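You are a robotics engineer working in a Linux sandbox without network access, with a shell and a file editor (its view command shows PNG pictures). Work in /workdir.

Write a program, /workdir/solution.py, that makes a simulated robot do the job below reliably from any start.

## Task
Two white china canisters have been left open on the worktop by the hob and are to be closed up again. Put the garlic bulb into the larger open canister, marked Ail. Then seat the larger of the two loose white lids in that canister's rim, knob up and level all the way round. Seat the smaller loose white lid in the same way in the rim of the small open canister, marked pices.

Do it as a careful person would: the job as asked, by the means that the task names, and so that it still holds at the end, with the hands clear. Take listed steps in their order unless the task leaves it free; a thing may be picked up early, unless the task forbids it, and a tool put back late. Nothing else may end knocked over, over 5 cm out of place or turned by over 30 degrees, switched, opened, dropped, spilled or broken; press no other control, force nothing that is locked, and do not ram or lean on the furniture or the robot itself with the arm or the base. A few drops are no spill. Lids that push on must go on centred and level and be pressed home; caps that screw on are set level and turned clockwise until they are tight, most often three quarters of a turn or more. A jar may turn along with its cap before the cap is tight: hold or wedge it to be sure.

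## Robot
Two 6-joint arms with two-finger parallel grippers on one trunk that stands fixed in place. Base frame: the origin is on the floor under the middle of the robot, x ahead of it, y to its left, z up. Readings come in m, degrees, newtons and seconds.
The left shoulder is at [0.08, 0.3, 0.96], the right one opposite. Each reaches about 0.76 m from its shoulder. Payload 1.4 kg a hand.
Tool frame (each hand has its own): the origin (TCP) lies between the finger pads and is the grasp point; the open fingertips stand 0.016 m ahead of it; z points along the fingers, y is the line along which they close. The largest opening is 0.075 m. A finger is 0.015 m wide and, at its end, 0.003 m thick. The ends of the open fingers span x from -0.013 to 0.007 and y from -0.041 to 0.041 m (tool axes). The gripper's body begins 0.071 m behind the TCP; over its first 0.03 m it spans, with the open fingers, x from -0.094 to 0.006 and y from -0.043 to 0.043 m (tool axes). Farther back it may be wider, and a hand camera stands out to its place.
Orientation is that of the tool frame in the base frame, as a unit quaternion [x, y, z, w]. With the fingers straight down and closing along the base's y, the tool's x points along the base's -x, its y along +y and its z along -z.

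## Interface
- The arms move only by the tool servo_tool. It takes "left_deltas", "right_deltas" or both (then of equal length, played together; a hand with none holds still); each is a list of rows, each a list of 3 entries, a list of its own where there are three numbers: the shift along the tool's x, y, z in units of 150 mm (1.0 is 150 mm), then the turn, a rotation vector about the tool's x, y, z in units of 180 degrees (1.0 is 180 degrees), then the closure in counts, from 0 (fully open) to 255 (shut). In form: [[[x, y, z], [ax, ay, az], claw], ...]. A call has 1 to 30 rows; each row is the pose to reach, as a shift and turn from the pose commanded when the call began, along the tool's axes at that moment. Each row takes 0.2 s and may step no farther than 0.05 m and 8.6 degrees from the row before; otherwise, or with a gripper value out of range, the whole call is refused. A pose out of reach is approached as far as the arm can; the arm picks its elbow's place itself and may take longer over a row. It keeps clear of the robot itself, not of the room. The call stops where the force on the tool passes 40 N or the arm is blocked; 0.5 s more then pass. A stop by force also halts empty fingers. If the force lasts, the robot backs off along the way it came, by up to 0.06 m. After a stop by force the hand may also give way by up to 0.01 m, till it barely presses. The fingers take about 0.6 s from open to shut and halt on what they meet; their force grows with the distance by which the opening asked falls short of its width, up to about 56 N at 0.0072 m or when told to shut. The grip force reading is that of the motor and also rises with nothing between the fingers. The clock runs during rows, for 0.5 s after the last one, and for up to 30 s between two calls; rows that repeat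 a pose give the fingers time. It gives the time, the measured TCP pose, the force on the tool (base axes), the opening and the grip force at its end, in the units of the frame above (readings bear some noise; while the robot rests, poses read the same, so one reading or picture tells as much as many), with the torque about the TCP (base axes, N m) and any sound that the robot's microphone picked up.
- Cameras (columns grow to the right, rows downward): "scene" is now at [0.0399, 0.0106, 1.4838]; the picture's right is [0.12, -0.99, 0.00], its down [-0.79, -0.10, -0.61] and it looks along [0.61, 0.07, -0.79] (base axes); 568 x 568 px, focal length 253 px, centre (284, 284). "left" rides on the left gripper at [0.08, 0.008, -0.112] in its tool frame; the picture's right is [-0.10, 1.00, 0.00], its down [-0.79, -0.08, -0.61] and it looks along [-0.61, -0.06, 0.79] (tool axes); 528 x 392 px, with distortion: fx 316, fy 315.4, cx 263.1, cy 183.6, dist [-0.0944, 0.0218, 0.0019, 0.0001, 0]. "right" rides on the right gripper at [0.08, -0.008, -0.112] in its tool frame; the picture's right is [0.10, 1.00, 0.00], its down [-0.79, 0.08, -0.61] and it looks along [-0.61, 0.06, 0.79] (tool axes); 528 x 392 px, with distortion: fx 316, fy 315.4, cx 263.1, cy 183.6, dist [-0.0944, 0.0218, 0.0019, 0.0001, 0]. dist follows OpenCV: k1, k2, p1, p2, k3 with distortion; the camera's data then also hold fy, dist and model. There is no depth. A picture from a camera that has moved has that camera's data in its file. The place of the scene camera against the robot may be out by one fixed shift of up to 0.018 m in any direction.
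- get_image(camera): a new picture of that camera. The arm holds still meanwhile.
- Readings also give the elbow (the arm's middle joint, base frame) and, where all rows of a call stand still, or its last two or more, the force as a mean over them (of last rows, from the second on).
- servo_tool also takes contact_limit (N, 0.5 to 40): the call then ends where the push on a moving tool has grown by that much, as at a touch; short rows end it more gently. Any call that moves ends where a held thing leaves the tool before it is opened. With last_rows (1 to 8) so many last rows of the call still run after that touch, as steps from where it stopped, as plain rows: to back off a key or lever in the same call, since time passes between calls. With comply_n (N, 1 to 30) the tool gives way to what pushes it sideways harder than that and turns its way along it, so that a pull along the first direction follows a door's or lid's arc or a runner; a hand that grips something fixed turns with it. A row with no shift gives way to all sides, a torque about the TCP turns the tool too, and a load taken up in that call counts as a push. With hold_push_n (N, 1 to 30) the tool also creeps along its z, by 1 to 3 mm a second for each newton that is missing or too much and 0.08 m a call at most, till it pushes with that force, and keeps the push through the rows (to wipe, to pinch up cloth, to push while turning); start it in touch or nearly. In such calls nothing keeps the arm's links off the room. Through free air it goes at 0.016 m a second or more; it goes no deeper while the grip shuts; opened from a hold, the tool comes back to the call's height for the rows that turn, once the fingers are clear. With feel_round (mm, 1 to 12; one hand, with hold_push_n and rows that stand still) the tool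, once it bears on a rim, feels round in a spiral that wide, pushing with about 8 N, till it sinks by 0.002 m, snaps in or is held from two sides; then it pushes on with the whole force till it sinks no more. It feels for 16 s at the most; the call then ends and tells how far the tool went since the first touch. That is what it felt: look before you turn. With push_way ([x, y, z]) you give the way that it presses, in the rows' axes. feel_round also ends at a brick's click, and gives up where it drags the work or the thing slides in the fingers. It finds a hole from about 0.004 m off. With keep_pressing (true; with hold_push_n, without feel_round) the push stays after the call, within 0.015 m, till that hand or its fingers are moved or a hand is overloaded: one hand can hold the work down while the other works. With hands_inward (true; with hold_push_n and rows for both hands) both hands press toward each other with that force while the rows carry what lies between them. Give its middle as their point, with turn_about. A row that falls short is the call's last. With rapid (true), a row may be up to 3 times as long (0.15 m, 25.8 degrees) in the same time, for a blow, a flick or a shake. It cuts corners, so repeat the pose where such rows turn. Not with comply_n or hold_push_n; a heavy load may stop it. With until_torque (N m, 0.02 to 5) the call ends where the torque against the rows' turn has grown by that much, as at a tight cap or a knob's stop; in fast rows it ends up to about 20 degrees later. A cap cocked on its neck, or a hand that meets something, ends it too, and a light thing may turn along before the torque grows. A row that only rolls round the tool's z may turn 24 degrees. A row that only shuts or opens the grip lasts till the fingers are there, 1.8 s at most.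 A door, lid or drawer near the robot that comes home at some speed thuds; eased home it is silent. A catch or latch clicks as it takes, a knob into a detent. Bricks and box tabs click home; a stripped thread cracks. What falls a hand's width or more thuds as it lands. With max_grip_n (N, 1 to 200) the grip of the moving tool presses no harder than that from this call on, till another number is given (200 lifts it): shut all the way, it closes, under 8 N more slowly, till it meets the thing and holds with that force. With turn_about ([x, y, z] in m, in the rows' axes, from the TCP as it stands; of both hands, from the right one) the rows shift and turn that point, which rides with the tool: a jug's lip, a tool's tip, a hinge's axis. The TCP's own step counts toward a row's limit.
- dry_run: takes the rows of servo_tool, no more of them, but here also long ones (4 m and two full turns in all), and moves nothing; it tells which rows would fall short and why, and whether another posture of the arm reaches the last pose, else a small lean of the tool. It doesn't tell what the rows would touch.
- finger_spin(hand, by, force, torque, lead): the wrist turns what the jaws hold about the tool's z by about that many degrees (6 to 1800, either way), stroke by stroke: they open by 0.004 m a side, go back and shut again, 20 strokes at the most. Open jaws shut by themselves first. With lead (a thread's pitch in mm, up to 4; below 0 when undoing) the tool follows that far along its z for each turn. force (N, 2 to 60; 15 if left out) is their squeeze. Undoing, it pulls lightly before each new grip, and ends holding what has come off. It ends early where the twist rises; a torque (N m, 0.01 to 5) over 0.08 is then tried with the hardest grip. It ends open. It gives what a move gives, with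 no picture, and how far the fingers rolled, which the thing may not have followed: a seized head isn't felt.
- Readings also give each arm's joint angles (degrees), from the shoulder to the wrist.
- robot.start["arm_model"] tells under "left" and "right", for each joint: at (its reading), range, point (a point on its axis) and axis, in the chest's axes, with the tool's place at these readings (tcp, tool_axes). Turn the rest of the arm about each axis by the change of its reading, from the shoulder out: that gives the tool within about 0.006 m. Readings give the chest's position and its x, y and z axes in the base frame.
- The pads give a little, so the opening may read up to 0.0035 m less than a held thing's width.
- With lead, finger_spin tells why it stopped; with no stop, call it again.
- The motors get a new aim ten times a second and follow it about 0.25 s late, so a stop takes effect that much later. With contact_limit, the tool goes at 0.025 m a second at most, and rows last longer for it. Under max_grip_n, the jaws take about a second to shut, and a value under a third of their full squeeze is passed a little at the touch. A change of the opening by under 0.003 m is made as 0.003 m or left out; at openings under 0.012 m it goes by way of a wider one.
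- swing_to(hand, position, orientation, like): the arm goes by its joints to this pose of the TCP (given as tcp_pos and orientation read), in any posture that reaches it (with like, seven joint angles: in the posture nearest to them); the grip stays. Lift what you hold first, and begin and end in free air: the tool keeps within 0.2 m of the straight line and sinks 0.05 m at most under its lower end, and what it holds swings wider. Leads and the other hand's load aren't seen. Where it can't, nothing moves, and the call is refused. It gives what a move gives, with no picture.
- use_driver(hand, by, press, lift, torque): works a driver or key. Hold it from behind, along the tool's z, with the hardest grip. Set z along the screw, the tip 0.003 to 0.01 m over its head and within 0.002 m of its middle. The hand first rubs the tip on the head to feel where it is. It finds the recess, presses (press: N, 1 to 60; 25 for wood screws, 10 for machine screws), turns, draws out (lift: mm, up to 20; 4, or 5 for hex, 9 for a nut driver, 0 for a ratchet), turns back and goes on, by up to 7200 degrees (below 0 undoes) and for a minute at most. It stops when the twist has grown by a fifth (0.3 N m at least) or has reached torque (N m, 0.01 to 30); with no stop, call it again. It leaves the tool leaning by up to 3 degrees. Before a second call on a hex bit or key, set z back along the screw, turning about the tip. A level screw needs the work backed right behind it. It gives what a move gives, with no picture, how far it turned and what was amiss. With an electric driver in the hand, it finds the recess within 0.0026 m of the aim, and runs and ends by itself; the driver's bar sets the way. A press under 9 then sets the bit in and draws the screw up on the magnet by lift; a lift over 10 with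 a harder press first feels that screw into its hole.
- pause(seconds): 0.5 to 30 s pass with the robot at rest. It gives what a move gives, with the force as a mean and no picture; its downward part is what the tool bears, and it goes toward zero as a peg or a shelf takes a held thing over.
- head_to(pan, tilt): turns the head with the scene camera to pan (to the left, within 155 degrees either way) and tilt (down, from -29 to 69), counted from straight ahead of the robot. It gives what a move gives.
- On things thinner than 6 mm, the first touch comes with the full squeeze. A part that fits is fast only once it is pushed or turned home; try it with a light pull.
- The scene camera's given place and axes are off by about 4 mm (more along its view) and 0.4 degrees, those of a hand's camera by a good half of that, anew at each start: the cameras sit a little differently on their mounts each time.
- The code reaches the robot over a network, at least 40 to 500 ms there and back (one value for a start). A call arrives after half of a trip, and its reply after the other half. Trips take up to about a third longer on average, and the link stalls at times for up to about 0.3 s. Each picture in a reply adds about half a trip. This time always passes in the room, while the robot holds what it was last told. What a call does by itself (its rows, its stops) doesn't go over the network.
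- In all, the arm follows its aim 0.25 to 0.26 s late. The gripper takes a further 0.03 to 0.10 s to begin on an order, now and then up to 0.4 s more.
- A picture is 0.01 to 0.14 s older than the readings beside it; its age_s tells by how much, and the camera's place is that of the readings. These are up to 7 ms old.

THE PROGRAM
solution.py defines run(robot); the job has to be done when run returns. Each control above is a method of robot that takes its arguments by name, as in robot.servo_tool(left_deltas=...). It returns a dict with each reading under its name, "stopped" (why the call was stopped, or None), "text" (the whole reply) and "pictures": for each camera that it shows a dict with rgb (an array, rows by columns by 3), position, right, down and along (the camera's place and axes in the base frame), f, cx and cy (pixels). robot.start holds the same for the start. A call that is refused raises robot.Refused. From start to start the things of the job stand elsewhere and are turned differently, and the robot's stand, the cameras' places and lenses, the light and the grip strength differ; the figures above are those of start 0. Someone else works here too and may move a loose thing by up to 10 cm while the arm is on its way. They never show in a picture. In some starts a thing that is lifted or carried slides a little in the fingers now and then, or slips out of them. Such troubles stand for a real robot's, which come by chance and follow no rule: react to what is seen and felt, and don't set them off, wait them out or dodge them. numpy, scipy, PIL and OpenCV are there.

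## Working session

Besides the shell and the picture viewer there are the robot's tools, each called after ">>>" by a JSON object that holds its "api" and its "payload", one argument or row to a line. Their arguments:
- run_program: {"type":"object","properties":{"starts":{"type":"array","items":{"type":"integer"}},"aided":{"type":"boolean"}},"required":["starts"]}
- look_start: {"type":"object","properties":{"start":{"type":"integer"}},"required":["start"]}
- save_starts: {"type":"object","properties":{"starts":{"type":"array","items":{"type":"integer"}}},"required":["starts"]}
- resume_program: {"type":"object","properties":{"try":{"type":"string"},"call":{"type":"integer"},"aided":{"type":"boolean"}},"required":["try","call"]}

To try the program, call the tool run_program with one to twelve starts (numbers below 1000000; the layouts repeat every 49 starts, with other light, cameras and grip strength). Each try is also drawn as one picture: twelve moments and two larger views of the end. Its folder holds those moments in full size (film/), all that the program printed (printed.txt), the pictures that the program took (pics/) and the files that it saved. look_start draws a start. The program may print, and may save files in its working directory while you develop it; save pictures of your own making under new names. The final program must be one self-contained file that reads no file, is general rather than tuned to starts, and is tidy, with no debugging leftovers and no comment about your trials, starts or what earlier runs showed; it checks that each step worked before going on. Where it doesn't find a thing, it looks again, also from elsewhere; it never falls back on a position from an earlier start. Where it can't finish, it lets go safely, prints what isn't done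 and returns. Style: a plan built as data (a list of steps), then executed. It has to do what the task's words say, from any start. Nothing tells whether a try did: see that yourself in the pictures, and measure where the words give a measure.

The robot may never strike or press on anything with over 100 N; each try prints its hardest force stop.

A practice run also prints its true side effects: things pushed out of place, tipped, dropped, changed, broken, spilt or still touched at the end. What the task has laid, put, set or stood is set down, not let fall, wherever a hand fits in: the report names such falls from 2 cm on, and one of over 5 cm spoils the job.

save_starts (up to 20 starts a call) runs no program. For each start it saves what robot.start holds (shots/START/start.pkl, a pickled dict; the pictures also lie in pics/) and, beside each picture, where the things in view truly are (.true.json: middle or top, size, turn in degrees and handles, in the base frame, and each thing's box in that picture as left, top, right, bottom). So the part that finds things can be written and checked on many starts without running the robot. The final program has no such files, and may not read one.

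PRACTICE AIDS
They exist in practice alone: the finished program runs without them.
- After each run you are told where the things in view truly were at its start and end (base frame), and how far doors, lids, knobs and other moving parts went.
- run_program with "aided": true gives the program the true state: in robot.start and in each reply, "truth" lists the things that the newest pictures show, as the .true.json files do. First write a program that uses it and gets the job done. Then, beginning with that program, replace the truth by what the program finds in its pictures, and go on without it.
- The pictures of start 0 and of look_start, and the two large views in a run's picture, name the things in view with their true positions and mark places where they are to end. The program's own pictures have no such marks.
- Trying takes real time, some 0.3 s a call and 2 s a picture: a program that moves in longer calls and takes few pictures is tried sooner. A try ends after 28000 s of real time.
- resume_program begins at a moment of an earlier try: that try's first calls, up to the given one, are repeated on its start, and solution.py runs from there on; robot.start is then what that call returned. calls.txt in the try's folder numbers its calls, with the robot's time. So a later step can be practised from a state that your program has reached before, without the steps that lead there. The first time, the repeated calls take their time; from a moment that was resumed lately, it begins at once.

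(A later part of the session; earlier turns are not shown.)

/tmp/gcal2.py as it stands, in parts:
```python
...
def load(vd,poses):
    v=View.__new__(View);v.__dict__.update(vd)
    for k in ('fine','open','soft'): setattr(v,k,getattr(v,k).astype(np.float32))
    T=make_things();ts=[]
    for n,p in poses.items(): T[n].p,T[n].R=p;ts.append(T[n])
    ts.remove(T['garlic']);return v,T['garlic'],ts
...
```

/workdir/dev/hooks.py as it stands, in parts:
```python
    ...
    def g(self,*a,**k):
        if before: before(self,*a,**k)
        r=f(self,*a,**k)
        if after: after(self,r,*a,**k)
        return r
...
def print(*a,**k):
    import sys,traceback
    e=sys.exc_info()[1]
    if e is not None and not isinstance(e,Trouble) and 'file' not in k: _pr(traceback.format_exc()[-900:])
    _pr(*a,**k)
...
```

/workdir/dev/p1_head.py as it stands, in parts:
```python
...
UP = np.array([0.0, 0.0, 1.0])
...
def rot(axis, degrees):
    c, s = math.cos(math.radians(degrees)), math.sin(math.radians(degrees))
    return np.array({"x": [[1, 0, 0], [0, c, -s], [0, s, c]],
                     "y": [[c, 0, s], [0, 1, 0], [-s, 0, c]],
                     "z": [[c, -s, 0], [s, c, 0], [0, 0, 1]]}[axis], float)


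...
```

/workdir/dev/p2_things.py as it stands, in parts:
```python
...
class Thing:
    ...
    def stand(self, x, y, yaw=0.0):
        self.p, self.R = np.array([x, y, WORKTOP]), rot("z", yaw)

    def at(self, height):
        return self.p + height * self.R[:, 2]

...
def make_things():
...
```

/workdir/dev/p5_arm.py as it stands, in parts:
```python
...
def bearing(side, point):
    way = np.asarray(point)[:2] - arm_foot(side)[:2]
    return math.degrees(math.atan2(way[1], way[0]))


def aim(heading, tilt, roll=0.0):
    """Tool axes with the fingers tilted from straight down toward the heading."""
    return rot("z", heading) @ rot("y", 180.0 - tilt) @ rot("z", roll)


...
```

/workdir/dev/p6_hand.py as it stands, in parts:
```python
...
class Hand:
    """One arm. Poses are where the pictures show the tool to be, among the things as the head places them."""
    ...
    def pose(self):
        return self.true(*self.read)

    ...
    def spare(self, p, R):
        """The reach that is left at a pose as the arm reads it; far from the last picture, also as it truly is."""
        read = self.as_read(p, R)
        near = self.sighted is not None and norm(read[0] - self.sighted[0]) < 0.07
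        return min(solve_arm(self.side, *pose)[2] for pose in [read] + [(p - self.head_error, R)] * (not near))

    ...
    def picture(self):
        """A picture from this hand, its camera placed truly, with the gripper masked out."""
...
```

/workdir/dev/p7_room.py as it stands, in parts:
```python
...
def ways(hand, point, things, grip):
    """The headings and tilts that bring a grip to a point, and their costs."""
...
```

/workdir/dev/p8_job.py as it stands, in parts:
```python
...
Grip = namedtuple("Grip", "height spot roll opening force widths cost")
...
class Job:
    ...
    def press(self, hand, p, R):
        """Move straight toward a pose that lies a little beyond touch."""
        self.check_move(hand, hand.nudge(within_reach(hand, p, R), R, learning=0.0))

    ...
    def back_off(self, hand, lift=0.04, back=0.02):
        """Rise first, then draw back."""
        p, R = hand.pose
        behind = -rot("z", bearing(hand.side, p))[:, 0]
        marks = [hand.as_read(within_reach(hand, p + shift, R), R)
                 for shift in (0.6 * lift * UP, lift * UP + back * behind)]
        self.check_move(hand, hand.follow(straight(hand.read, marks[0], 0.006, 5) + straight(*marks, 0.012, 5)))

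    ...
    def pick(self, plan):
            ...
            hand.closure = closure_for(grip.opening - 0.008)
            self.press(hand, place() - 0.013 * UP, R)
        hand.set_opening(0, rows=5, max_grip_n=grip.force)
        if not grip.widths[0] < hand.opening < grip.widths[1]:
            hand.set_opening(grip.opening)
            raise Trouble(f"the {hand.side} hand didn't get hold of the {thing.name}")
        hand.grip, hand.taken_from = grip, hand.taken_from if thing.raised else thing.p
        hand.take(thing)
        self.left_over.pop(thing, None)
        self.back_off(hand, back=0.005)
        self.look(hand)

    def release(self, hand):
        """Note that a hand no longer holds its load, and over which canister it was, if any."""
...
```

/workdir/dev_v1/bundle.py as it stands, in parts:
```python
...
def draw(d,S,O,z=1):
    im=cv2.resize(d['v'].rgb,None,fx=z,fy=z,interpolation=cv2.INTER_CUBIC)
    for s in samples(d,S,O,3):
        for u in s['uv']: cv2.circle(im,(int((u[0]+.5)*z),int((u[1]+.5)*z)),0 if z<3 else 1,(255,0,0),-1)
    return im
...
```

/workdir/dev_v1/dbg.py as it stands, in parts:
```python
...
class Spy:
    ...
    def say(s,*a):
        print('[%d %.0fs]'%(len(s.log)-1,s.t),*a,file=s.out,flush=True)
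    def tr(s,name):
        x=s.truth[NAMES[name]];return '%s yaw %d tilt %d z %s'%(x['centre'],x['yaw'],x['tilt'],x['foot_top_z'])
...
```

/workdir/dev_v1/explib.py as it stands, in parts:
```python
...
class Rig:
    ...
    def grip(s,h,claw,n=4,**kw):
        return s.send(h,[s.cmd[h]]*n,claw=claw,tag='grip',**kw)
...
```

View /tmp/m1.png

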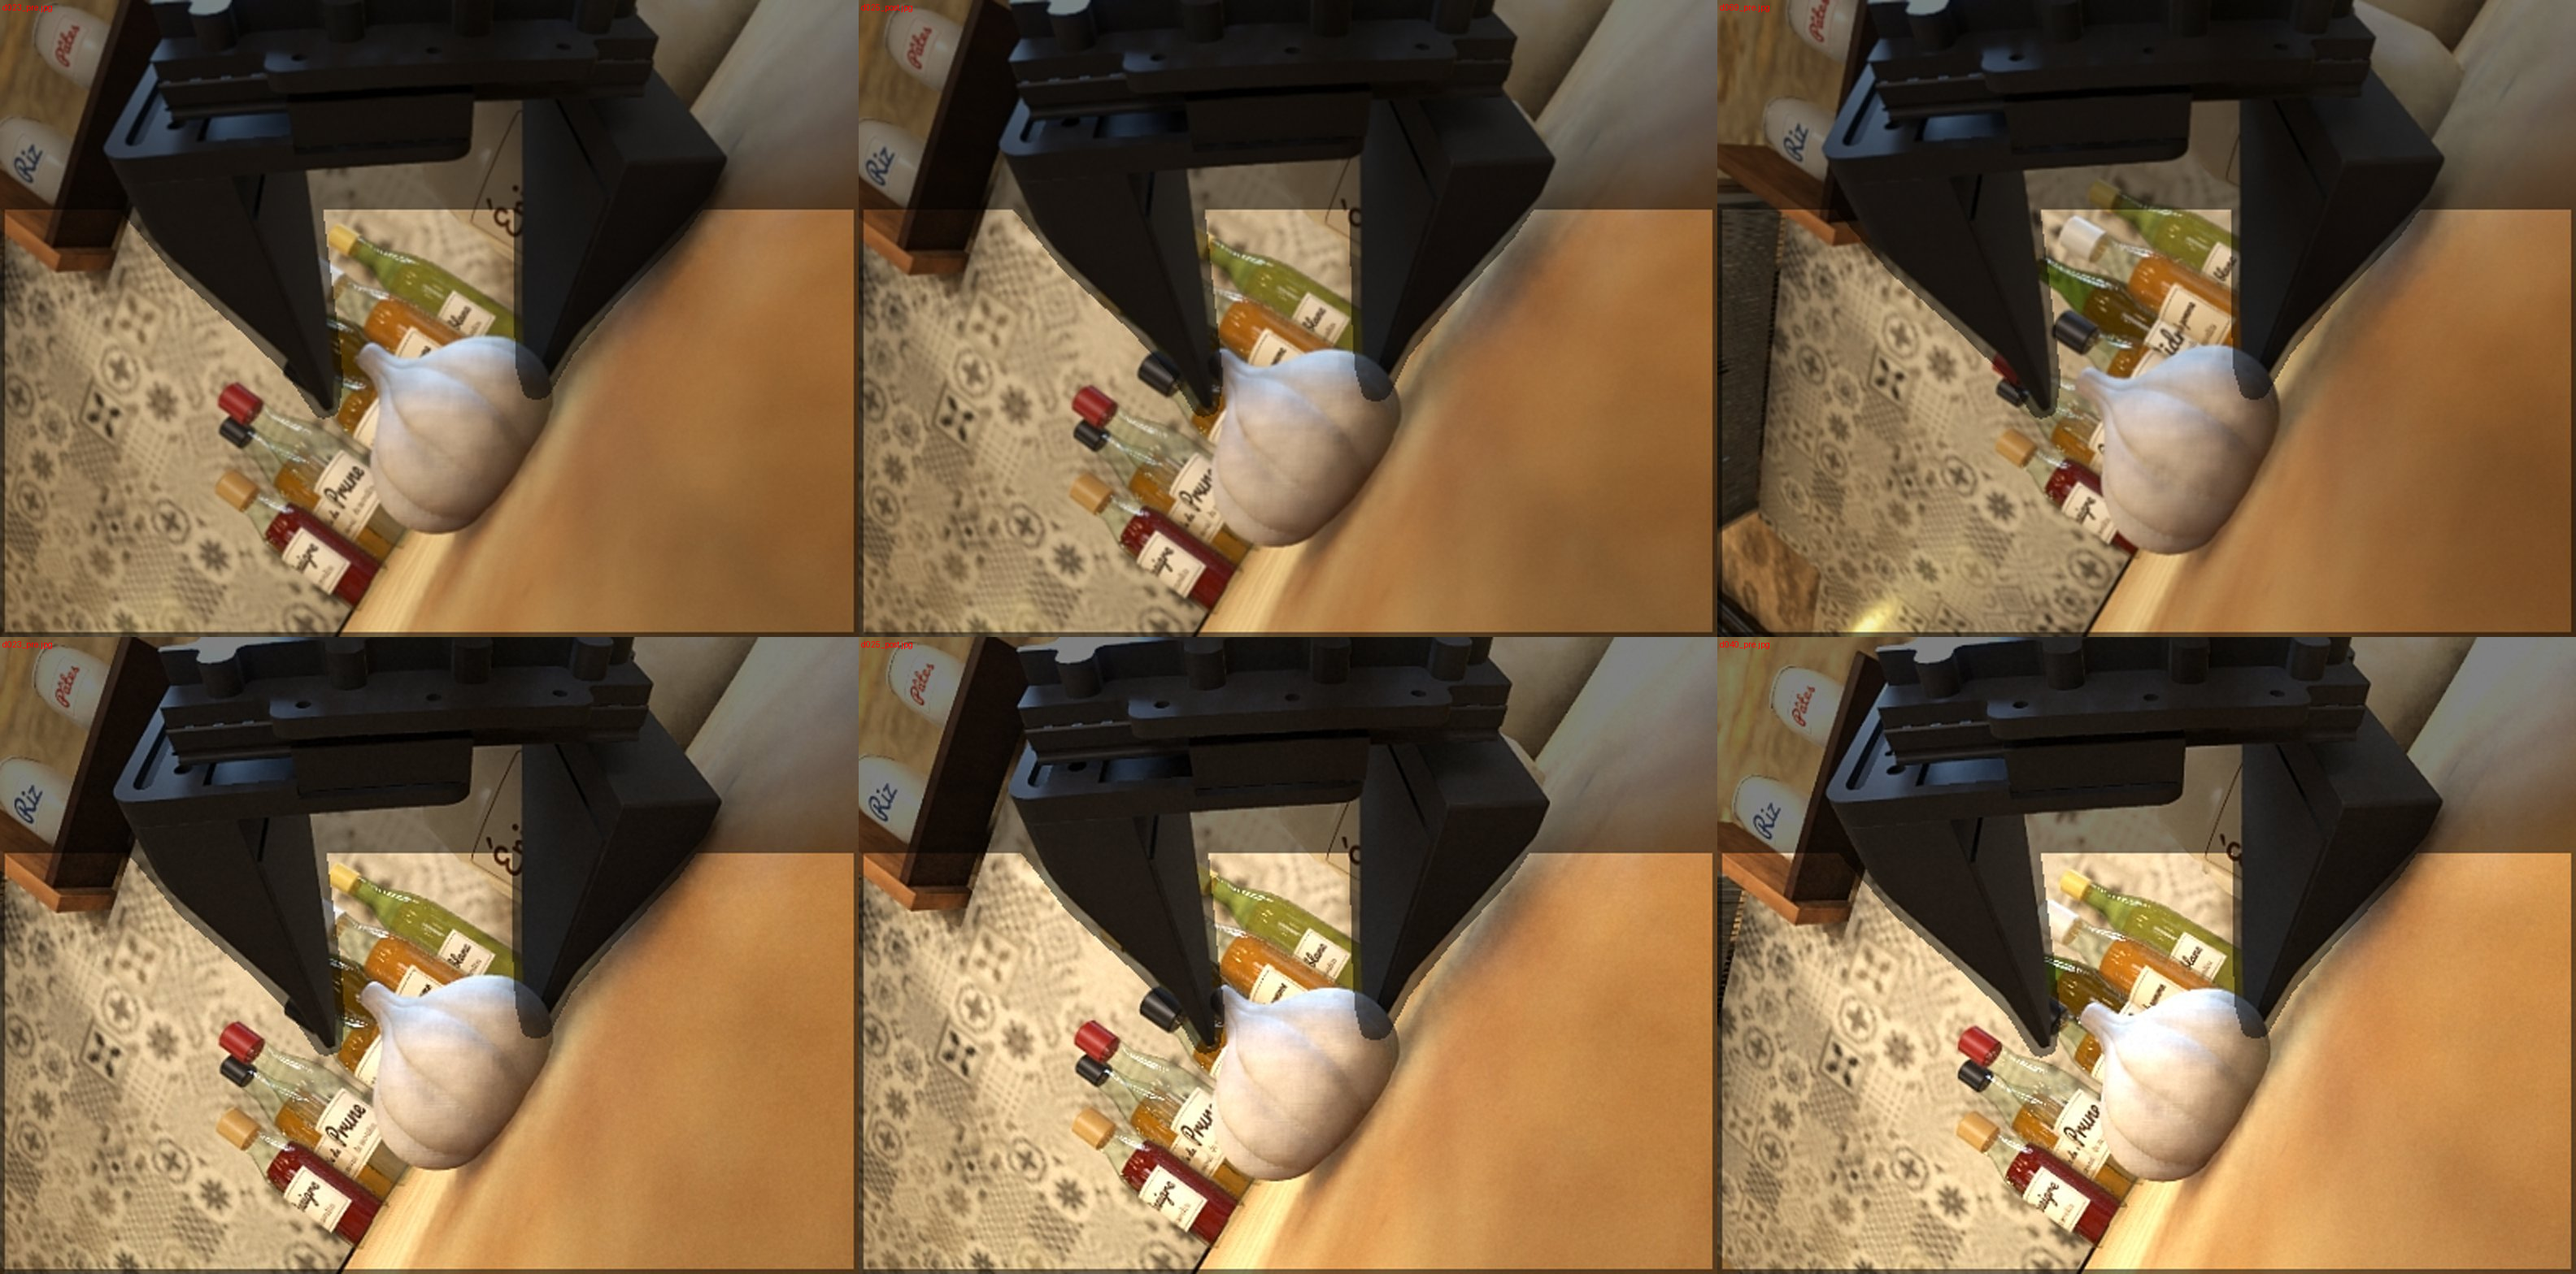

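View /workdir/runs/034_start46/film.png

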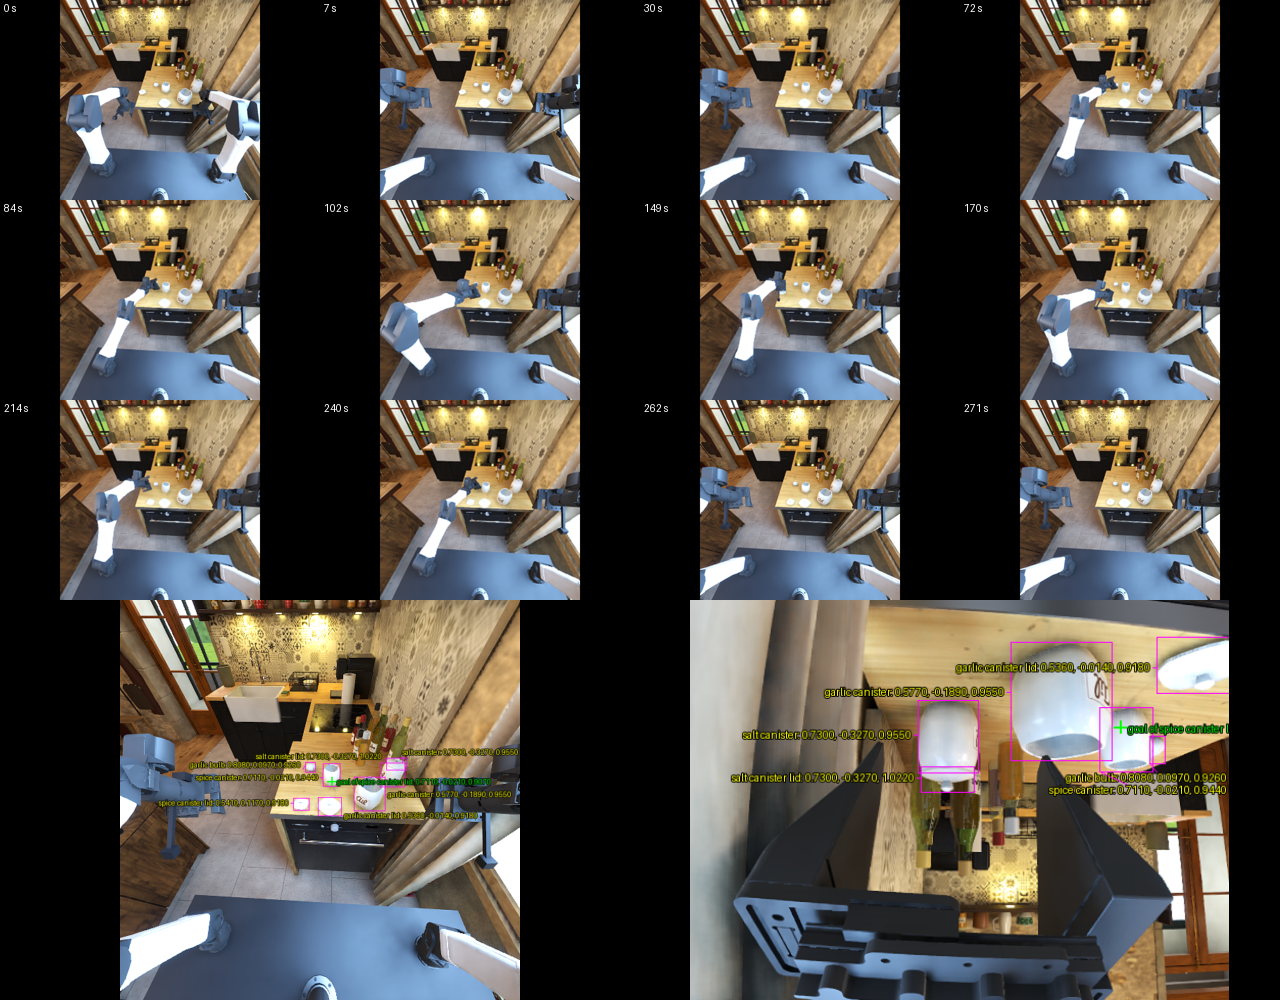

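```bash
cd /workdir; cat dev/p2_things.py dev/p5_arm.py; cat dev/mk.sh; sed -n 1,60p dev/fake.py
```

```text
# ---------------------------------------------------------------- the things and their shapes

def lathe(profile, corners, power=3.0):
    """Corner points of a convex body with a rounded-square section; profile is (radius, height) pairs."""
    t = np.arange(corners) * 2 * np.pi / corners
    ring = np.c_[np.cos(t), np.sin(t)]
    ring /= (np.sum(np.abs(ring) ** power, axis=1) ** (1 / power))[:, None]
    return np.concatenate([np.c_[ring * r, np.full(corners, z)] for r, z in profile])


PLUG_DEPTH = 0.006
KNOB_HEIGHT = 0.031


def lid_parts(radius, foot=0.0, power=3.0):
    dome = [(radius, 0.0058), (radius, 0.0098), (0.6 * radius, 0.0163), (0.0072, 0.0198)]
    knob = [(0.0072, 0.0198), (0.011, 0.0318), (0.0046, 0.0366)]
    return [lathe(profile, 20, power) + foot * UP for profile in (dome, knob)]


def barrel(radius, height, power=3.0):
    profile = np.array([(0.852, 0.0), (0.991, 0.18), (1.001, 0.45), (1.002, 0.73), (0.9285, 0.865), (0.844, 1.005)])
    return lathe(profile * (radius, height), 28, power)


class Thing:
    """Convex parts that stand at p (the middle of the foot), turned by R."""

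    def __init__(self, name, kind, radius, height, parts, mouth=None, plug=None, square=True, handled=True):
        self.name, self.kind, self.radius, self.height = name, kind, radius, height
        self.parts, self.mouth, self.plug = parts, mouth, plug
        self.square, self.handled = square, handled
        self.p, self.R, self.yaw_doubt = None, np.eye(3), 5.0
        self.match = self.shown = 0.0

    def stand(self, x, y, yaw=0.0):
        self.p, self.R = np.array([x, y, WORKTOP]), rot("z", yaw)

    def at(self, height):
        return self.p + height * self.R[:, 2]

    def bodies(self, eye):
        """The corners of the parts that make the outline from there; a lid's plug shows from below."""
        below = self.plug is not None and (eye - self.p) @ self.R[:, 2] < PLUG_DEPTH + 0.005
        return [self.p + part @ self.R.T for part in self.parts + [self.plug] * int(below)]

    def blocks(self):
        """Upright blocks (radius, top) that hold the thing."""
        return {"lid": [(self.radius, 0.012), (0.6 * self.radius, 0.019), (0.011, self.height)],
                "bulb": [(self.radius, 0.036), (0.008, self.height)]}.get(self.kind, [(self.radius, self.height)])

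    def close_with(self, lid):
        self.parts = self.parts + [(lid.p - self.p + part @ lid.R.T) @ self.R for part in lid.parts]
        self.kind, self.mouth, self.height = "closed", None, self.height + lid.height - PLUG_DEPTH

    @property
    def raised(self):
        return self.p[2] > WORKTOP + 0.03

    @property
    def yaw(self):
        return yaw_of(self.R)

    @property
    def lean(self):
        return math.degrees(math.acos(min(1.0, self.R[2, 2])))


def poses_of(movers):
    return [(mover.p, mover.R) for mover in movers]


def restore(movers, poses):
    for mover, pose in zip(movers, poses):
        mover.p, mover.R = pose


def make_things():
    def canister(name, radius, height):
        mouth = lathe([(0.82 * radius - 0.0025, 1.005 * height)], 28)
        return Thing(name, "canister", radius, height, [barrel(radius, height)], mouth)

    def lid(name, radius):
        plug = lathe([(0.68 * radius, 0.0), (0.68 * radius, PLUG_DEPTH)], 20)
        return Thing(name, "lid", radius, 0.037, lid_parts(radius), plug=plug)

    bulb = [(0.0165, 0.0007), (0.0228, 0.0037), (0.027, 0.0097), (0.0282, 0.016), (0.0257, 0.0239), (0.0192, 0.0311),
            (0.008, 0.0377)]
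    things = [canister("large canister", 0.055, 0.11), canister("small canister", 0.0377, 0.088),
              lid("large lid", 0.0485), lid("small lid", 0.0336),
              Thing("garlic", "bulb", 0.028, 0.051, [lathe(bulb, 20, 2.0)], square=False),
              Thing("salt canister", "closed", 0.05, 0.141,
                    [barrel(0.05, 0.11, 2.0)] + lid_parts(0.044, 0.11 - PLUG_DEPTH, 2.0), square=False, handled=False)]
    return {thing.name: thing for thing in things}


# ---------------------------------------------------------------- the arm's reach

SIDE = {"left": 1.0, "right": -1.0}
UPPER_ARM, FOREARM, FOREARM_BEND = 0.264, math.hypot(0.06, 0.245), math.atan2(0.06, 0.245)
WRIST_LINK = 0.074
WRIST = np.array([-0.044, 0.0, -0.1663])


def arm_foot(side):
    return np.array([0.06, 0.3 * SIDE[side], 0.96])


def bearing(side, point):
    way = np.asarray(point)[:2] - arm_foot(side)[:2]
    return math.degrees(math.atan2(way[1], way[0]))


def aim(heading, tilt, roll=0.0):
    """Tool axes with the fingers tilted from straight down toward the heading."""
    return rot("z", heading) @ rot("y", 180.0 - tilt) @ rot("z", roll)


def home_pose(side):
    p = np.array([0.33, 0.35 * SIDE[side], 1.10])
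    return p, aim(bearing(side, p), 35)


def lookout_pose(side):
    p = np.array([0.38, 0.2 * SIDE[side], 1.12])
    return p, aim(bearing(side, p), 24)


def solve_arm(side, p, R):
    """For a tool pose: the joint angles, the places of elbow and wrist joint, and the reach to spare."""
    wrist = p + R @ WRIST
    swing = math.radians(bearing(side, wrist))
    out = np.array([math.cos(swing), math.sin(swing), 0.0])
    across = np.array([-out[1], out[0], 0.0])
    sideways = float(R[:, 2] @ across)
    link = R[:, 2] - sideways * across
    link /= norm(link) + 1e-12
    shoulder, joint = arm_foot(side) + 0.02 * out, wrist - WRIST_LINK * link
    r, z = (joint - shoulder) @ out, joint[2] - shoulder[2]
    bend = math.acos(max(-1.0, min(1.0, (r * r + z * z - UPPER_ARM ** 2 - FOREARM ** 2) / (2 * UPPER_ARM * FOREARM))))
    lift = math.atan2(r, z) - math.atan2(FOREARM * math.sin(bend), UPPER_ARM + FOREARM * math.cos(bend))
    pitch = math.atan2(link @ out, link[2]) % (2 * math.pi)
    under = math.cos(pitch) * out - math.sin(pitch) * UP
    roll = math.atan2(-R[:, 1] @ under, R[:, 0] @ under)
    q = np.degrees([swing, lift, bend + FOREARM_BEND, pitch - lift - bend - FOREARM_BEND,
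                    math.asin(max(-1.0, min(1.0, sideways))), roll])
    elbow = shoulder + UPPER_ARM * (math.sin(lift) * out + math.cos(lift) * UP)
    return q, (elbow, joint), UPPER_ARM + FOREARM - math.hypot(r, z)


def arm_pose(side, q):
    """The tool pose at joint angles as solve_arm gives them."""
    out = rot("z", q[0])[:, 0]
    lift, fore, pitch = np.radians(np.cumsum(q[1:4]))
    wrist = arm_foot(side) + 0.02 * out
    for length, angle in ((UPPER_ARM, lift), (FOREARM, fore - FOREARM_BEND), (WRIST_LINK, pitch)):
        wrist = wrist + length * (math.sin(angle) * out + math.cos(angle) * UP)
    R = rot("z", q[0]) @ rot("y", math.degrees(pitch)) @ rot("x", -q[4]) @ rot("z", q[5])
    return wrist - R @ WRIST, R


#!/bin/bash
cd /workdir/dev; cat p1_head.py p2_things.py p3_vision.py p4_scene.py p5_arm.py p6_hand.py p7_room.py p8_job.py dbg.py hooks.py "$@" > ../solution.py; python3 -m py_compile ../solution.py
"""crude stand-in robot: python3 fake.py START... ; runs ../solution.py in /tmp/fake/START"""
import sys,os,pickle,time,traceback,numpy as np,cv2,math,io,contextlib
from scipy.spatial.transform import Rotation
src=open('/workdir/solution.py').read()
TR=pickle.load(open('/tmp/truths.pkl','rb'))
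NM={'large canister':'garlic canister','small canister':'spice canister','large lid':'garlic canister lid','small lid':'spice canister lid','garlic':'garlic bulb','salt canister':'salt canister'}
class Refused(Exception): pass
class Fake:
    Refused=Refused
    def __init__(s,n,M):
        s.M=M;s.rng=np.random.default_rng(n);st=pickle.load(open(f'/workdir/shots/{n%49}/start.pkl','rb'));s.st=st;s.t=0;s.calls=0;s.hits={}
        s.T=M['make_things']()
        for k,t in list(s.T.items()):
            if NM[k] in TR[n%49]: x=TR[n%49][NM[k]];t.stand(*x['centre'][:2],x['yaw'])
            else: del s.T[k]
        s.H={h:M['Hand'](type('R',(),{'start':st}),h) for h in('left','right')}
        for h in s.H.values(): h.shift=s.rng.normal(0,.004,3);h.twist=M['turn'](s.rng.normal(0,.025,3));h.op=.075
        s.cam={k:v for k,v in st['pictures']['scene'].items() if k!='rgb'};s.sshift=s.rng.normal(0,.007,3)*(1,1,0)
        s.start=dict(st);s.start.pop('truth',0);s.start['pictures']=dict(st['pictures'],scene=s.get_image('scene')['pictures']['scene'])
    def truth(s):
        return [dict(name=NM[k],centre=np.round(t.at(t.height/2),3).tolist(),yaw=t.yaw,tilt=t.lean,foot_top_z=0) for k,t in s.T.items()]
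    def reply(s,stopped=None,text=''):
        r=dict(stopped=stopped,text=text,time=s.t,truth=s.truth())
        for k,h in s.H.items():
            r[k+'_tcp_pos']=h.read[0].tolist();r[k+'_orientation']=Rotation.from_matrix(h.read[1]).as_quat().tolist();r[k+'_opening']=h.op;r[k+'_force']=[0,0,0];r[k+'_grip_force']=0
        return r
    def servo_tool(s,left_deltas=None,right_deltas=None,**k):
        M=s.M;s.calls+=1;text=''
        for side,rows in(('left',left_deltas),('right',right_deltas)):
            if rows is None: continue
            h=s.H[side];p0,R0=h.order;prev=h.order
            if not 0<len(rows)<=30: raise Refused('rows')
            for d,a,c in rows:
                p,R=p0+R0@np.array(d)*.15,R0@M['turn'](np.array(a)*np.pi)
                if np.linalg.norm(p-prev[0])>.05 or M['angle_between'](R,prev[1])>8.6 or not 0<=c<=255: raise Refused('step')
                prev=p,R;q,_,sp=M['solve_arm'](side,p,R);s.t+=.2
                if sp<0 or abs(q[3])>88.5: text='out of reach';h.order=h.read;break
                h.order=p,R;L=M['LAG'];h.read=M['arm_pose'](side,np.clip(M['solve_arm'](side,*h.read)[0],q-L[1],q-L[0]));h.carry_along();op=.075*(1-c/255);P,Q=h.pose
                if h.load is None:
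                    for t in s.T.values():
                        if t.kind in('lid','bulb'):
                            for z,w in ((.029,.0172),) if t.kind=='lid' else ((.02,.052),):
                                if op<w<=h.op and np.linalg.norm(t.at(z)-P)<(.013 if t.kind=="lid" else .03) and h.load is None: h.grip=M['GRIPS'][t.kind][0];h.take(t);h.w=w
                if h.load is not None and op>h.w:
                    t=h.load;h.load=None;z=.9
                    for c_ in s.T.values():
                        if c_.kind=='canister' and np.linalg.norm(c_.p[:2]-t.p[:2])<.03: z=.9+(c_.height-.006 if t.kind=='lid' else .005)
                    s.hits['fall '+t.name]=round(t.p[2]-z,3);t.stand(*t.p[:2],t.yaw);t.p[2]=z
                h.op=max(op,h.w) if h.load is not None else op
                h.opening=h.op;h.closure=c
                if P[0]>.35 or P[2]>.95:
                  for t in s.T.values():
                    if t is not h.load and np.linalg.norm(t.p[:2]-P[:2])>.035:
                        f,g=M['room']([(P,Q)],M['laden_balls'](h),[t])
                        if g[0]<0: s.hits[t.name]=min(s.hits.get(t.name,0),round(float(g[0]),3))
                        if f[0]<0 and P[2]>.9 and s.calls>2 and h.load is None: s.hits['top']=min(s.hits.get('top',0),round(float(f[0]),3))
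        s.t+=.6;return s.reply(None,text)
    def pause(s,seconds): return s.reply()
    def head_to(s,pan,tilt):
        r=s.M['rot'];R=r('z',pan)@r('y',tilt);s.cam.update(along=R[:,0],right=-R[:,1],down=-R[:,2]);return s.reply()
```

```bash
mkdir -p /tmp/e && cd /tmp/e && cat > reach.py <<'E'
import pickle,numpy as np,sys
src=''.join(open('/workdir/dev/'+f).read() for f in "p1_head.py p2_things.py p3_vision.py p4_scene.py p5_arm.py p6_hand.py p7_room.py p8_job.py".split())
M={};exec(src,M);globals().update(M)
TR=pickle.load(open('/tmp/truths.pkl','rb'))
NM={'large canister':'garlic canister','small canister':'spice canister','large lid':'garlic canister lid','small lid':'spice canister lid','garlic':'garlic bulb','salt canister':'salt canister'}
def setup(n):
    st=pickle.load(open(f'/workdir/shots/{n}/start.pkl','rb'))
    T=make_things()
    for k,t in list(T.items()):
        if NM[k] in TR[n]: x=TR[n][NM[k]];t.stand(*x['centre'][:2],x['yaw'])
        else: del T[k]
    H={h:Hand(type('R',(),{'start':st}),h) for h in('left','right')}
    return T,H
if __name__=='__main__':
  for n in (46,34,27,8):
    T,H=setup(n);g=T['garlic'];print(n,{k:t.p[:2].round(3).tolist() for k,t in T.items()})
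    for others in ([t for t in T.values() if t is not g],[t for t in T.values() if t.kind not in('bulb','lid')],[]):
      for roll in (0,15,-15,25,-25,35,-35):
        for ahead in (0.012,0.016):
          gr=Grip(0.0445,(0,0,ahead),roll,0.035,14,(0,1),0)
          for h in H.values():
            w=ways(h,g.at(gr.height),others,gr)
            if len(w):
                b=w[w[:,2].argmin()];R=aim(b[0],b[1],roll)
                print(len(others),h.side,roll,ahead,'off %.0f tilt %.0f cost %.1f spare %.1f'%(b[0]-bearing(h.side,g.p),b[1],b[2],1000*h.spare(g.at(gr.height)-R@gr.spot,R)))
      if n!=46: break
E
OMP_NUM_THREADS=1 python3 reach.py
```

```text
46 {'large canister': [0.577, -0.189], 'small canister': [0.711, -0.021], 'large lid': [0.536, -0.014], 'small lid': [0.672, 0.217], 'garlic': [0.789, 0.084], 'salt canister': [0.73, -0.327]}
3 left 35 0.016 off -12 tilt 76 cost 8.6 spare 10.6
0 left 35 0.016 off -6 tilt 74 cost 8.3 spare 6.0
34 {'large canister': [0.6, -0.193], 'small canister': [0.625, -0.007], 'large lid': [0.475, -0.003], 'small lid': [0.387, 0.156], 'garlic': [0.758, 0.056], 'salt canister': [0.629, -0.35]}
5 left 15 0.012 off -12 tilt 70 cost 9.9 spare 5.5
5 left 15 0.016 off -12 tilt 70 cost 8.1 spare 8.7
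5 left 25 0.012 off -12 tilt 70 cost 7.6 spare 8.6
5 left 25 0.016 off -12 tilt 70 cost 6.1 spare 11.8
5 left -25 0.016 off 0 tilt 70 cost 6.1 spare 11.7
5 left 35 0.012 off -18 tilt 72 cost 8.7 spare 15.0
5 left 35 0.016 off -24 tilt 72 cost 7.5 spare 13.0
5 left -35 0.012 off 0 tilt 70 cost 6.9 spare 10.1
5 left -35 0.016 off 0 tilt 70 cost 4.7 spare 13.5
27 {'large canister': [0.605, -0.164], 'small canister': [0.734, -0.027], 'large lid': [0.524, 0.105], 'small lid': [0.538, 0.209], 'garlic': [0.758, 0.106], 'salt canister': [0.673, -0.3]}
5 left 0 0.012 off 0 tilt 68 cost 4.6 spare 14.7
5 left 0 0.016 off 0 tilt 68 cost 3.4 spare 17.9
5 left 15 0.012 off -6 tilt 68 cost 3.0 spare 15.8
5 left 15 0.016 off -6 tilt 68 cost 2.0 spare 19.1
5 left -15 0.012 off -6 tilt 68 cost 5.0 spare 12.8
5 left -15 0.016 off -6 tilt 68 cost 3.7 spare 16.0
5 left 25 0.012 off -6 tilt 68 cost 2.1 spare 18.1
5 left 25 0.016 off -6 tilt 68 cost 1.7 spare 21.3
5 left -25 0.012 off 6 tilt 68 cost 3.7 spare 18.1
5 left -25 0.016 off 18 tilt 68 cost 3.0 spare 16.8
5 left 35 0.012 off -6 tilt 68 cost 1.8 spare 21.0
5 left 35 0.016 off -6 tilt 68 cost 1.6 spare 24.2
5 left -35 0.012 off 12 tilt 68 cost 1.9 spare 20.8
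5 left -35 0.016 off 12 tilt 68 cost 1.7 spare 24.0
8 {'large canister': [0.655, -0.186], 'small canister': [0.735, 0.016], 'large lid': [0.547, -0.086], 'small lid': [0.612, 0.077], 'garlic': [0.768, 0.202]}
4 left 0 0.012 off 0 tilt 65 cost 2.4 spare 14.2
4 left 0 0.016 off 0 tilt 65 cost 1.7 spare 17.2
4 left 15 0.012 off 0 tilt 68 cost 1.9 spare 24.9
4 left 15 0.016 off -6 tilt 65 cost 1.5 spare 18.4
4 left -15 0.012 off 6 tilt 65 cost 2.1 spare 15.4
4 left -15 0.016 off 6 tilt 65 cost 1.5 spare 18.4
4 left 25 0.012 off 0 tilt 68 cost 1.5 spare 26.2
4 left 25 0.016 off -6 tilt 65 cost 1.2 spare 20.9
4 left -25 0.012 off 6 tilt 65 cost 1.6 spare 17.8
4 left -25 0.016 off 6 tilt 65 cost 1.2 spare 20.9
4 left 35 0.012 off -6 tilt 65 cost 1.1 spare 20.9
4 left 35 0.016 off -6 tilt 65 cost 1.0 spare 23.9
4 left -35 0.012 off 6 tilt 65 cost 1.1 spare 20.9
4 left -35 0.016 off 6 tilt 65 cost 1.0 spare 23.9
```

```bash
cd /workdir/dev && python3 - <<'E'
s=open('p8_job.py').read()
s=s.replace("""        self.left_over.pop(thing, None)
        self.back_off(hand, back=0.005)
""","""        self.left_over.pop(thing, None)
        if abs(grip.roll) > 30:
            self.press(hand, hand.pose[0] - 0.035 * rot("z", heading)[:, 0] + 0.003 * UP, R)
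        self.back_off(hand, back=0.005)
""")
import re
s=re.sub(r"(Grip\([0-9.]+, \([^)]*\), (45|52), 0.066), 14,",r"\1, 7,",s)
open('p8_job.py','w').write(s)
E
sed -n 9,19p p8_job.py; cat > x4.py <<'E'

_so=Hand.set_opening
def so(h,op,rows=3,**k):
    if 'max_grip_n' in k:
        v=h.picture();G.draw(v,[],'pre');G.say('PRE tcp z %.1f'%(h.pose[0][2]*1000-900),G.tr('garlic'))
    r=_so(h,op,rows,**k)
    if 'max_grip_n' in k:
        G.say('POST op %.1f tcp z %.1f'%(h.opening*1000,h.pose[0][2]*1000-900),G.tr('garlic'))
    return r
Hand.set_opening=so
_bo=Job.back_off
def bo(j,h,*a,**k):
    if h.load is not None:
        v=h.picture();G.draw(v,[],'post');G.say('POST2 op %.1f tcp z %.1f'%(h.opening*1000,h.pose[0][2]*1000-900),G.tr('garlic'))
    return _bo(j,h,*a,**k)
Job.back_off=bo
class Done(BaseException): pass
_sd=Job.set_down
def sd(j,h,*a):
    t=h.load;_sd(j,h,*a)
    if t.kind=='bulb': raise Done()
Job.set_down=sd
_run2=run
def run(robot):
    try: _run2(robot)
    except Done: pass
E
./mk.sh x4.py
```

```text
ROLLED_GRIPS = [Grip(0.0225, (0.0020, 0, 0.008), 25, 0.070, 14, (0.025, 0.067), 5),
                Grip(0.0228, (0.0080, 0, 0.008), 35, 0.068, 14, (0.025, 0.065), 7),
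                Grip(0.0222, (0.0073, 0, 0.011), 35, 0.068, 14, (0.025, 0.065), 11),
                Grip(0.0244, (0.0105, 0, 0.008), 45, 0.066, 7, (0.025, 0.063), 13),
                Grip(0.0248, (0.0095, 0, 0.011), 45, 0.066, 7, (0.025, 0.063), 18),
                Grip(0.0242, (0.0095, 0, 0.014), 45, 0.066, 7, (0.025, 0.063), 30),
                Grip(0.0270, (0.0135, 0, 0.008), 52, 0.066, 7, (0.025, 0.063), 20),
                Grip(0.0265, (0.0135, 0, 0.011), 52, 0.066, 7, (0.025, 0.063), 25),
                Grip(0.0262, (0.0130, 0, 0.014), 52, 0.066, 7, (0.025, 0.063), 36),
                Grip(0.0258, (0.0125, 0, 0.017), 52, 0.066, 7, (0.025, 0.063), 60)]
FAR_GRIPS = {"lid": [], "bulb": ROLLED_GRIPS + [grip._replace(roll=-grip.roll) for grip in ROLLED_GRIPS]}
```

>>> {"api": "run_program", "payload": {
  "starts": [46,95,193,144],
  "aided": true
}}

```text
start 46: the program ran to its end; ended at 277 s after 83 calls; force stops 0; side effects: none; picture: runs/035_start46/film.png
truly, at the start (base frame, m): garlic bulb middle [0.789, 0.084, 0.926], turned 37.0 degrees; garlic canister middle [0.577, -0.189, 0.955], turned -134.0 degrees; garlic canister lid middle [0.536, -0.014, 0.918], turned -131.0 degrees; spice canister lid middle [0.672, 0.217, 0.918], turned 119.0 degrees; spice canister middle [0.711, -0.021, 0.944], turned 149.0 degrees; dishwasher start button middle [0.512, -0.327, 0.771], slid to -0.0 (shut 0.0, open 0.002); dishwasher program dial middle [0.503, -0.047, 0.777], turned to 0.0 degrees (shut 0.0, open 240.0); dishwasher power button middle [0.512, 0.013, 0.771], slid to -0.0 (shut 0.0, open 0.002); salt canister middle [0.73, -0.327, 0.955], turned -180.0 degrees; salt canister lid middle [0.73, -0.327, 1.022],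 turned -180.0 degrees
truly, at the end (base frame, m): garlic bulb middle [0.813, 0.104, 0.926], turned 52.0 degrees; garlic canister middle [0.577, -0.189, 0.955], turned -134.0 degrees; garlic canister lid middle [0.536, -0.014, 0.918], turned -131.0 degrees; spice canister lid middle [0.541, 0.117, 0.918], turned 75.0 degrees; spice canister middle [0.711, -0.021, 0.944], turned 149.0 degrees; salt canister lid middle [0.73, -0.327, 1.022], turned -180.0 degrees; salt canister middle [0.73, -0.327, 0.955], turned -180.0 degrees
truly, parts that move: dishwasher start button slides from 0 (shut) to 2 (open) mm: -0 at the start, -0 to -0 on the way, -0 at the end; dishwasher program dial turns from 0 (shut) to 240 (open) degrees: 0 at the start, 0 to 0 on the way, 0 at the end; dishwasher power button slides from 0 (shut) to 2 (open) mm: -0 at the start, -0 to -0 on the way, -0 at the end
put the garlic into the large canister: the garlic slipped out of the left hand
put the garlic into the large canister: the left hand didn't get hold of the garlic
put the garlic into the large canister: no hand can bring the garlic to the large canister
put the garlic into the large canister: no hand can bring the garlic to the large canister
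put the garlic into the large canister: no hand can bring the garlic to the large canister
Not done: put the garlic into the large canister; seat the large lid on the large canister; seat the small lid on the small canister

start 95: the program ran to its end; ended at 155 s after 37 calls; force stops 0; side effects: none; picture: runs/035_start95/film.png
truly, at the start (base frame, m): garlic bulb middle [0.789, 0.084, 0.926], turned 37.0 degrees; garlic canister middle [0.577, -0.189, 0.955], turned -134.0 degrees; garlic canister lid middle [0.536, -0.014, 0.918], turned -131.0 degrees; spice canister lid middle [0.672, 0.217, 0.918], turned 119.0 degrees; spice canister middle [0.711, -0.021, 0.944], turned 149.0 degrees; dishwasher start button middle [0.512, -0.327, 0.771], slid to -0.0 (shut 0.0, open 0.002); dishwasher program dial middle [0.503, -0.047, 0.777], turned to 0.0 degrees (shut 0.0, open 240.0); dishwasher power button middle [0.512, 0.013, 0.771], slid to -0.0 (shut 0.0, open 0.002); salt canister middle [0.73, -0.327, 0.955], turned -180.0 degrees; salt canister lid middle [0.73, -0.327, 1.022], turned -180.0 degrees
truly, at the end (base frame, m): garlic bulb middle [0.806, 0.095, 0.926], turned 39.0 degrees; garlic canister middle [0.577, -0.189, 0.955], turned -134.0 degrees; garlic canister lid middle [0.536, -0.014, 0.918], turned -131.0 degrees; spice canister lid middle [0.767, 0.199, 0.918], turned 111.0 degrees; spice canister middle [0.711, -0.021, 0.944], turned 149.0 degrees; salt canister lid middle [0.73, -0.327, 1.022], turned -180.0 degrees; salt canister middle [0.73, -0.327, 0.955], turned -180.0 degrees
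truly, parts that move: dishwasher start button slides from 0 (shut) to 2 (open) mm: -0 at the start, -0 to -0 on the way, -0 at the end; dishwasher program dial turns from 0 (shut) to 240 (open) degrees: 0 at the start, 0 to 0 on the way, 0 at the end; dishwasher power button slides from 0 (shut) to 2 (open) mm: -0 at the start, -0 to -0 on the way, -0 at the end
put the garlic into the large canister: the left hand didn't get hold of the garlic
put the garlic into the large canister: the left hand doesn't see the small lid where it was
put the garlic into the large canister: no hand can bring the garlic to the large canister
put the garlic into the large canister: no hand can bring the garlic to the large canister
put the garlic into the large canister: no hand can bring the garlic to the large canister
Not done: put the garlic into the large canister; seat the large lid on the large canister; seat the small lid on the small canister

start 193: the program ran to its end; ended at 230 s after 57 calls; force stops 0; side effects: none; picture: runs/035_start193/film.png
truly, at the start (base frame, m): garlic bulb middle [0.789, 0.084, 0.926], turned 37.0 degrees; garlic canister middle [0.577, -0.189, 0.955], turned -134.0 degrees; garlic canister lid middle [0.536, -0.014, 0.918], turned -131.0 degrees; spice canister lid middle [0.672, 0.217, 0.918], turned 119.0 degrees; spice canister middle [0.711, -0.021, 0.944], turned 149.0 degrees; dishwasher start button middle [0.512, -0.327, 0.771], slid to -0.0 (shut 0.0, open 0.002); dishwasher program dial middle [0.503, -0.047, 0.777], turned to 0.0 degrees (shut 0.0, open 240.0); dishwasher power button middle [0.512, 0.013, 0.771], slid to -0.0 (shut 0.0, open 0.002); salt canister middle [0.73, -0.327, 0.955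], turned -180.0 degrees; salt canister lid middle [0.73, -0.327, 1.022], turned -180.0 degrees
truly, at the end (base frame, m): garlic bulb middle [0.817, 0.111, 0.926], turned 63.0 degrees; garlic canister middle [0.577, -0.189, 0.955], turned -134.0 degrees; garlic canister lid middle [0.536, -0.014, 0.918], turned -131.0 degrees; spice canister lid middle [0.704, 0.148, 0.918], turned 117.0 degrees; spice canister middle [0.711, -0.021, 0.944], turned 149.0 degrees; dishwasher start button middle [0.512, -0.327, 0.771], slid to -0.0 (shut 0.0, open 0.002); salt canister lid middle [0.73, -0.327, 1.022], turned -180.0 degrees; salt canister middle [0.73, -0.327, 0.955], turned -180.0 degrees
truly, parts that move: dishwasher start button slides from 0 (shut) to 2 (open) mm: -0 at the start, -0 to -0 on the way, -0 at the end; dishwasher program dial turns from 0 (shut) to 240 (open) degrees: 0 at the start, 0 to 0 on the way, 0 at the end; dishwasher power button slides from 0 (shut) to 2 (open) mm: -0 at the start, -0 to -0 on the way, -0 at the end
put the garlic into the large canister: the garlic slipped out of the left hand
put the garlic into the large canister: the left hand doesn't see the small lid where it was
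put the garlic into the large canister: the left hand didn't get hold of the garlic
put the garlic into the large canister: no hand can bring the garlic to the large canister
put the garlic into the large canister: no hand can bring the garlic to the large canister
Not done: put the garlic into the large canister; seat the large lid on the large canister; seat the small lid on the small canister

start 144: the program ran to its end; ended at 673 s after 272 calls; force stops 0; side effects: none; picture: runs/035_start144/film.png
truly, at the start (base frame, m): garlic bulb middle [0.789, 0.084, 0.926], turned 37.0 degrees; garlic canister middle [0.577, -0.189, 0.955], turned -134.0 degrees; garlic canister lid middle [0.536, -0.014, 0.918], turned -131.0 degrees; spice canister lid middle [0.672, 0.217, 0.918], turned 119.0 degrees; spice canister middle [0.711, -0.021, 0.944], turned 149.0 degrees; dishwasher start button middle [0.512, -0.327, 0.771], slid to -0.0 (shut 0.0, open 0.002); dishwasher program dial middle [0.503, -0.047, 0.777], turned to 0.0 degrees (shut 0.0, open 240.0); dishwasher power button middle [0.512, 0.013, 0.771], slid to -0.0 (shut 0.0, open 0.002); salt canister middle [0.73, -0.327, 0.955], turned -180.0 degrees; salt canister lid middle [0.73, -0.327, 1.022], turned -180.0 degrees
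truly, at the end (base frame, m): garlic bulb middle [0.578, -0.192, 0.93], turned 36.0 degrees; garlic canister middle [0.577, -0.189, 0.955], turned -134.0 degrees; garlic canister lid middle [0.564, 0.075, 0.918], turned -131.0 degrees; spice canister lid middle [0.664, 0.217, 0.918], turned 124.0 degrees; spice canister middle [0.711, -0.021, 0.944], turned 149.0 degrees; salt canister lid middle [0.73, -0.327, 1.022], turned -180.0 degrees; salt canister middle [0.73, -0.327, 0.955], turned -180.0 degrees
truly, parts that move: dishwasher start button slides from 0 (shut) to 2 (open) mm: -0 at the start, -0 to -0 on the way, -0 at the end; dishwasher program dial turns from 0 (shut) to 240 (open) degrees: 0 at the start, 0 to 0 on the way, 0 at the end; dishwasher power button slides from 0 (shut) to 2 (open) mm: -0 at the start, -0 to -0 on the way, -0 at the end
put the garlic into the large canister: the garlic slipped out of the left hand
seat the large lid on the large canister: the right hand doesn't see the large lid where it was
seat the large lid on the large canister: the right hand doesn't get into place at the large lid
seat the large lid on the large canister: the right hand doesn't get into place at the large lid
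seat the large lid on the large canister: the right hand doesn't get into place at the large lid
seat the large lid on the large canister: the right hand doesn't get into place at the large lid
seat the large lid on the large canister: the right hand doesn't get into place at the large lid
seat the large lid on the large canister: the right hand doesn't get into place at the large lid
seat the large lid on the large canister: the right hand doesn't get into place at the large lid
seat the large lid on the large canister: the right hand doesn't get into place at the large lid
Not done: seat the large lid on the large canister; seat the small lid on the small canister
```

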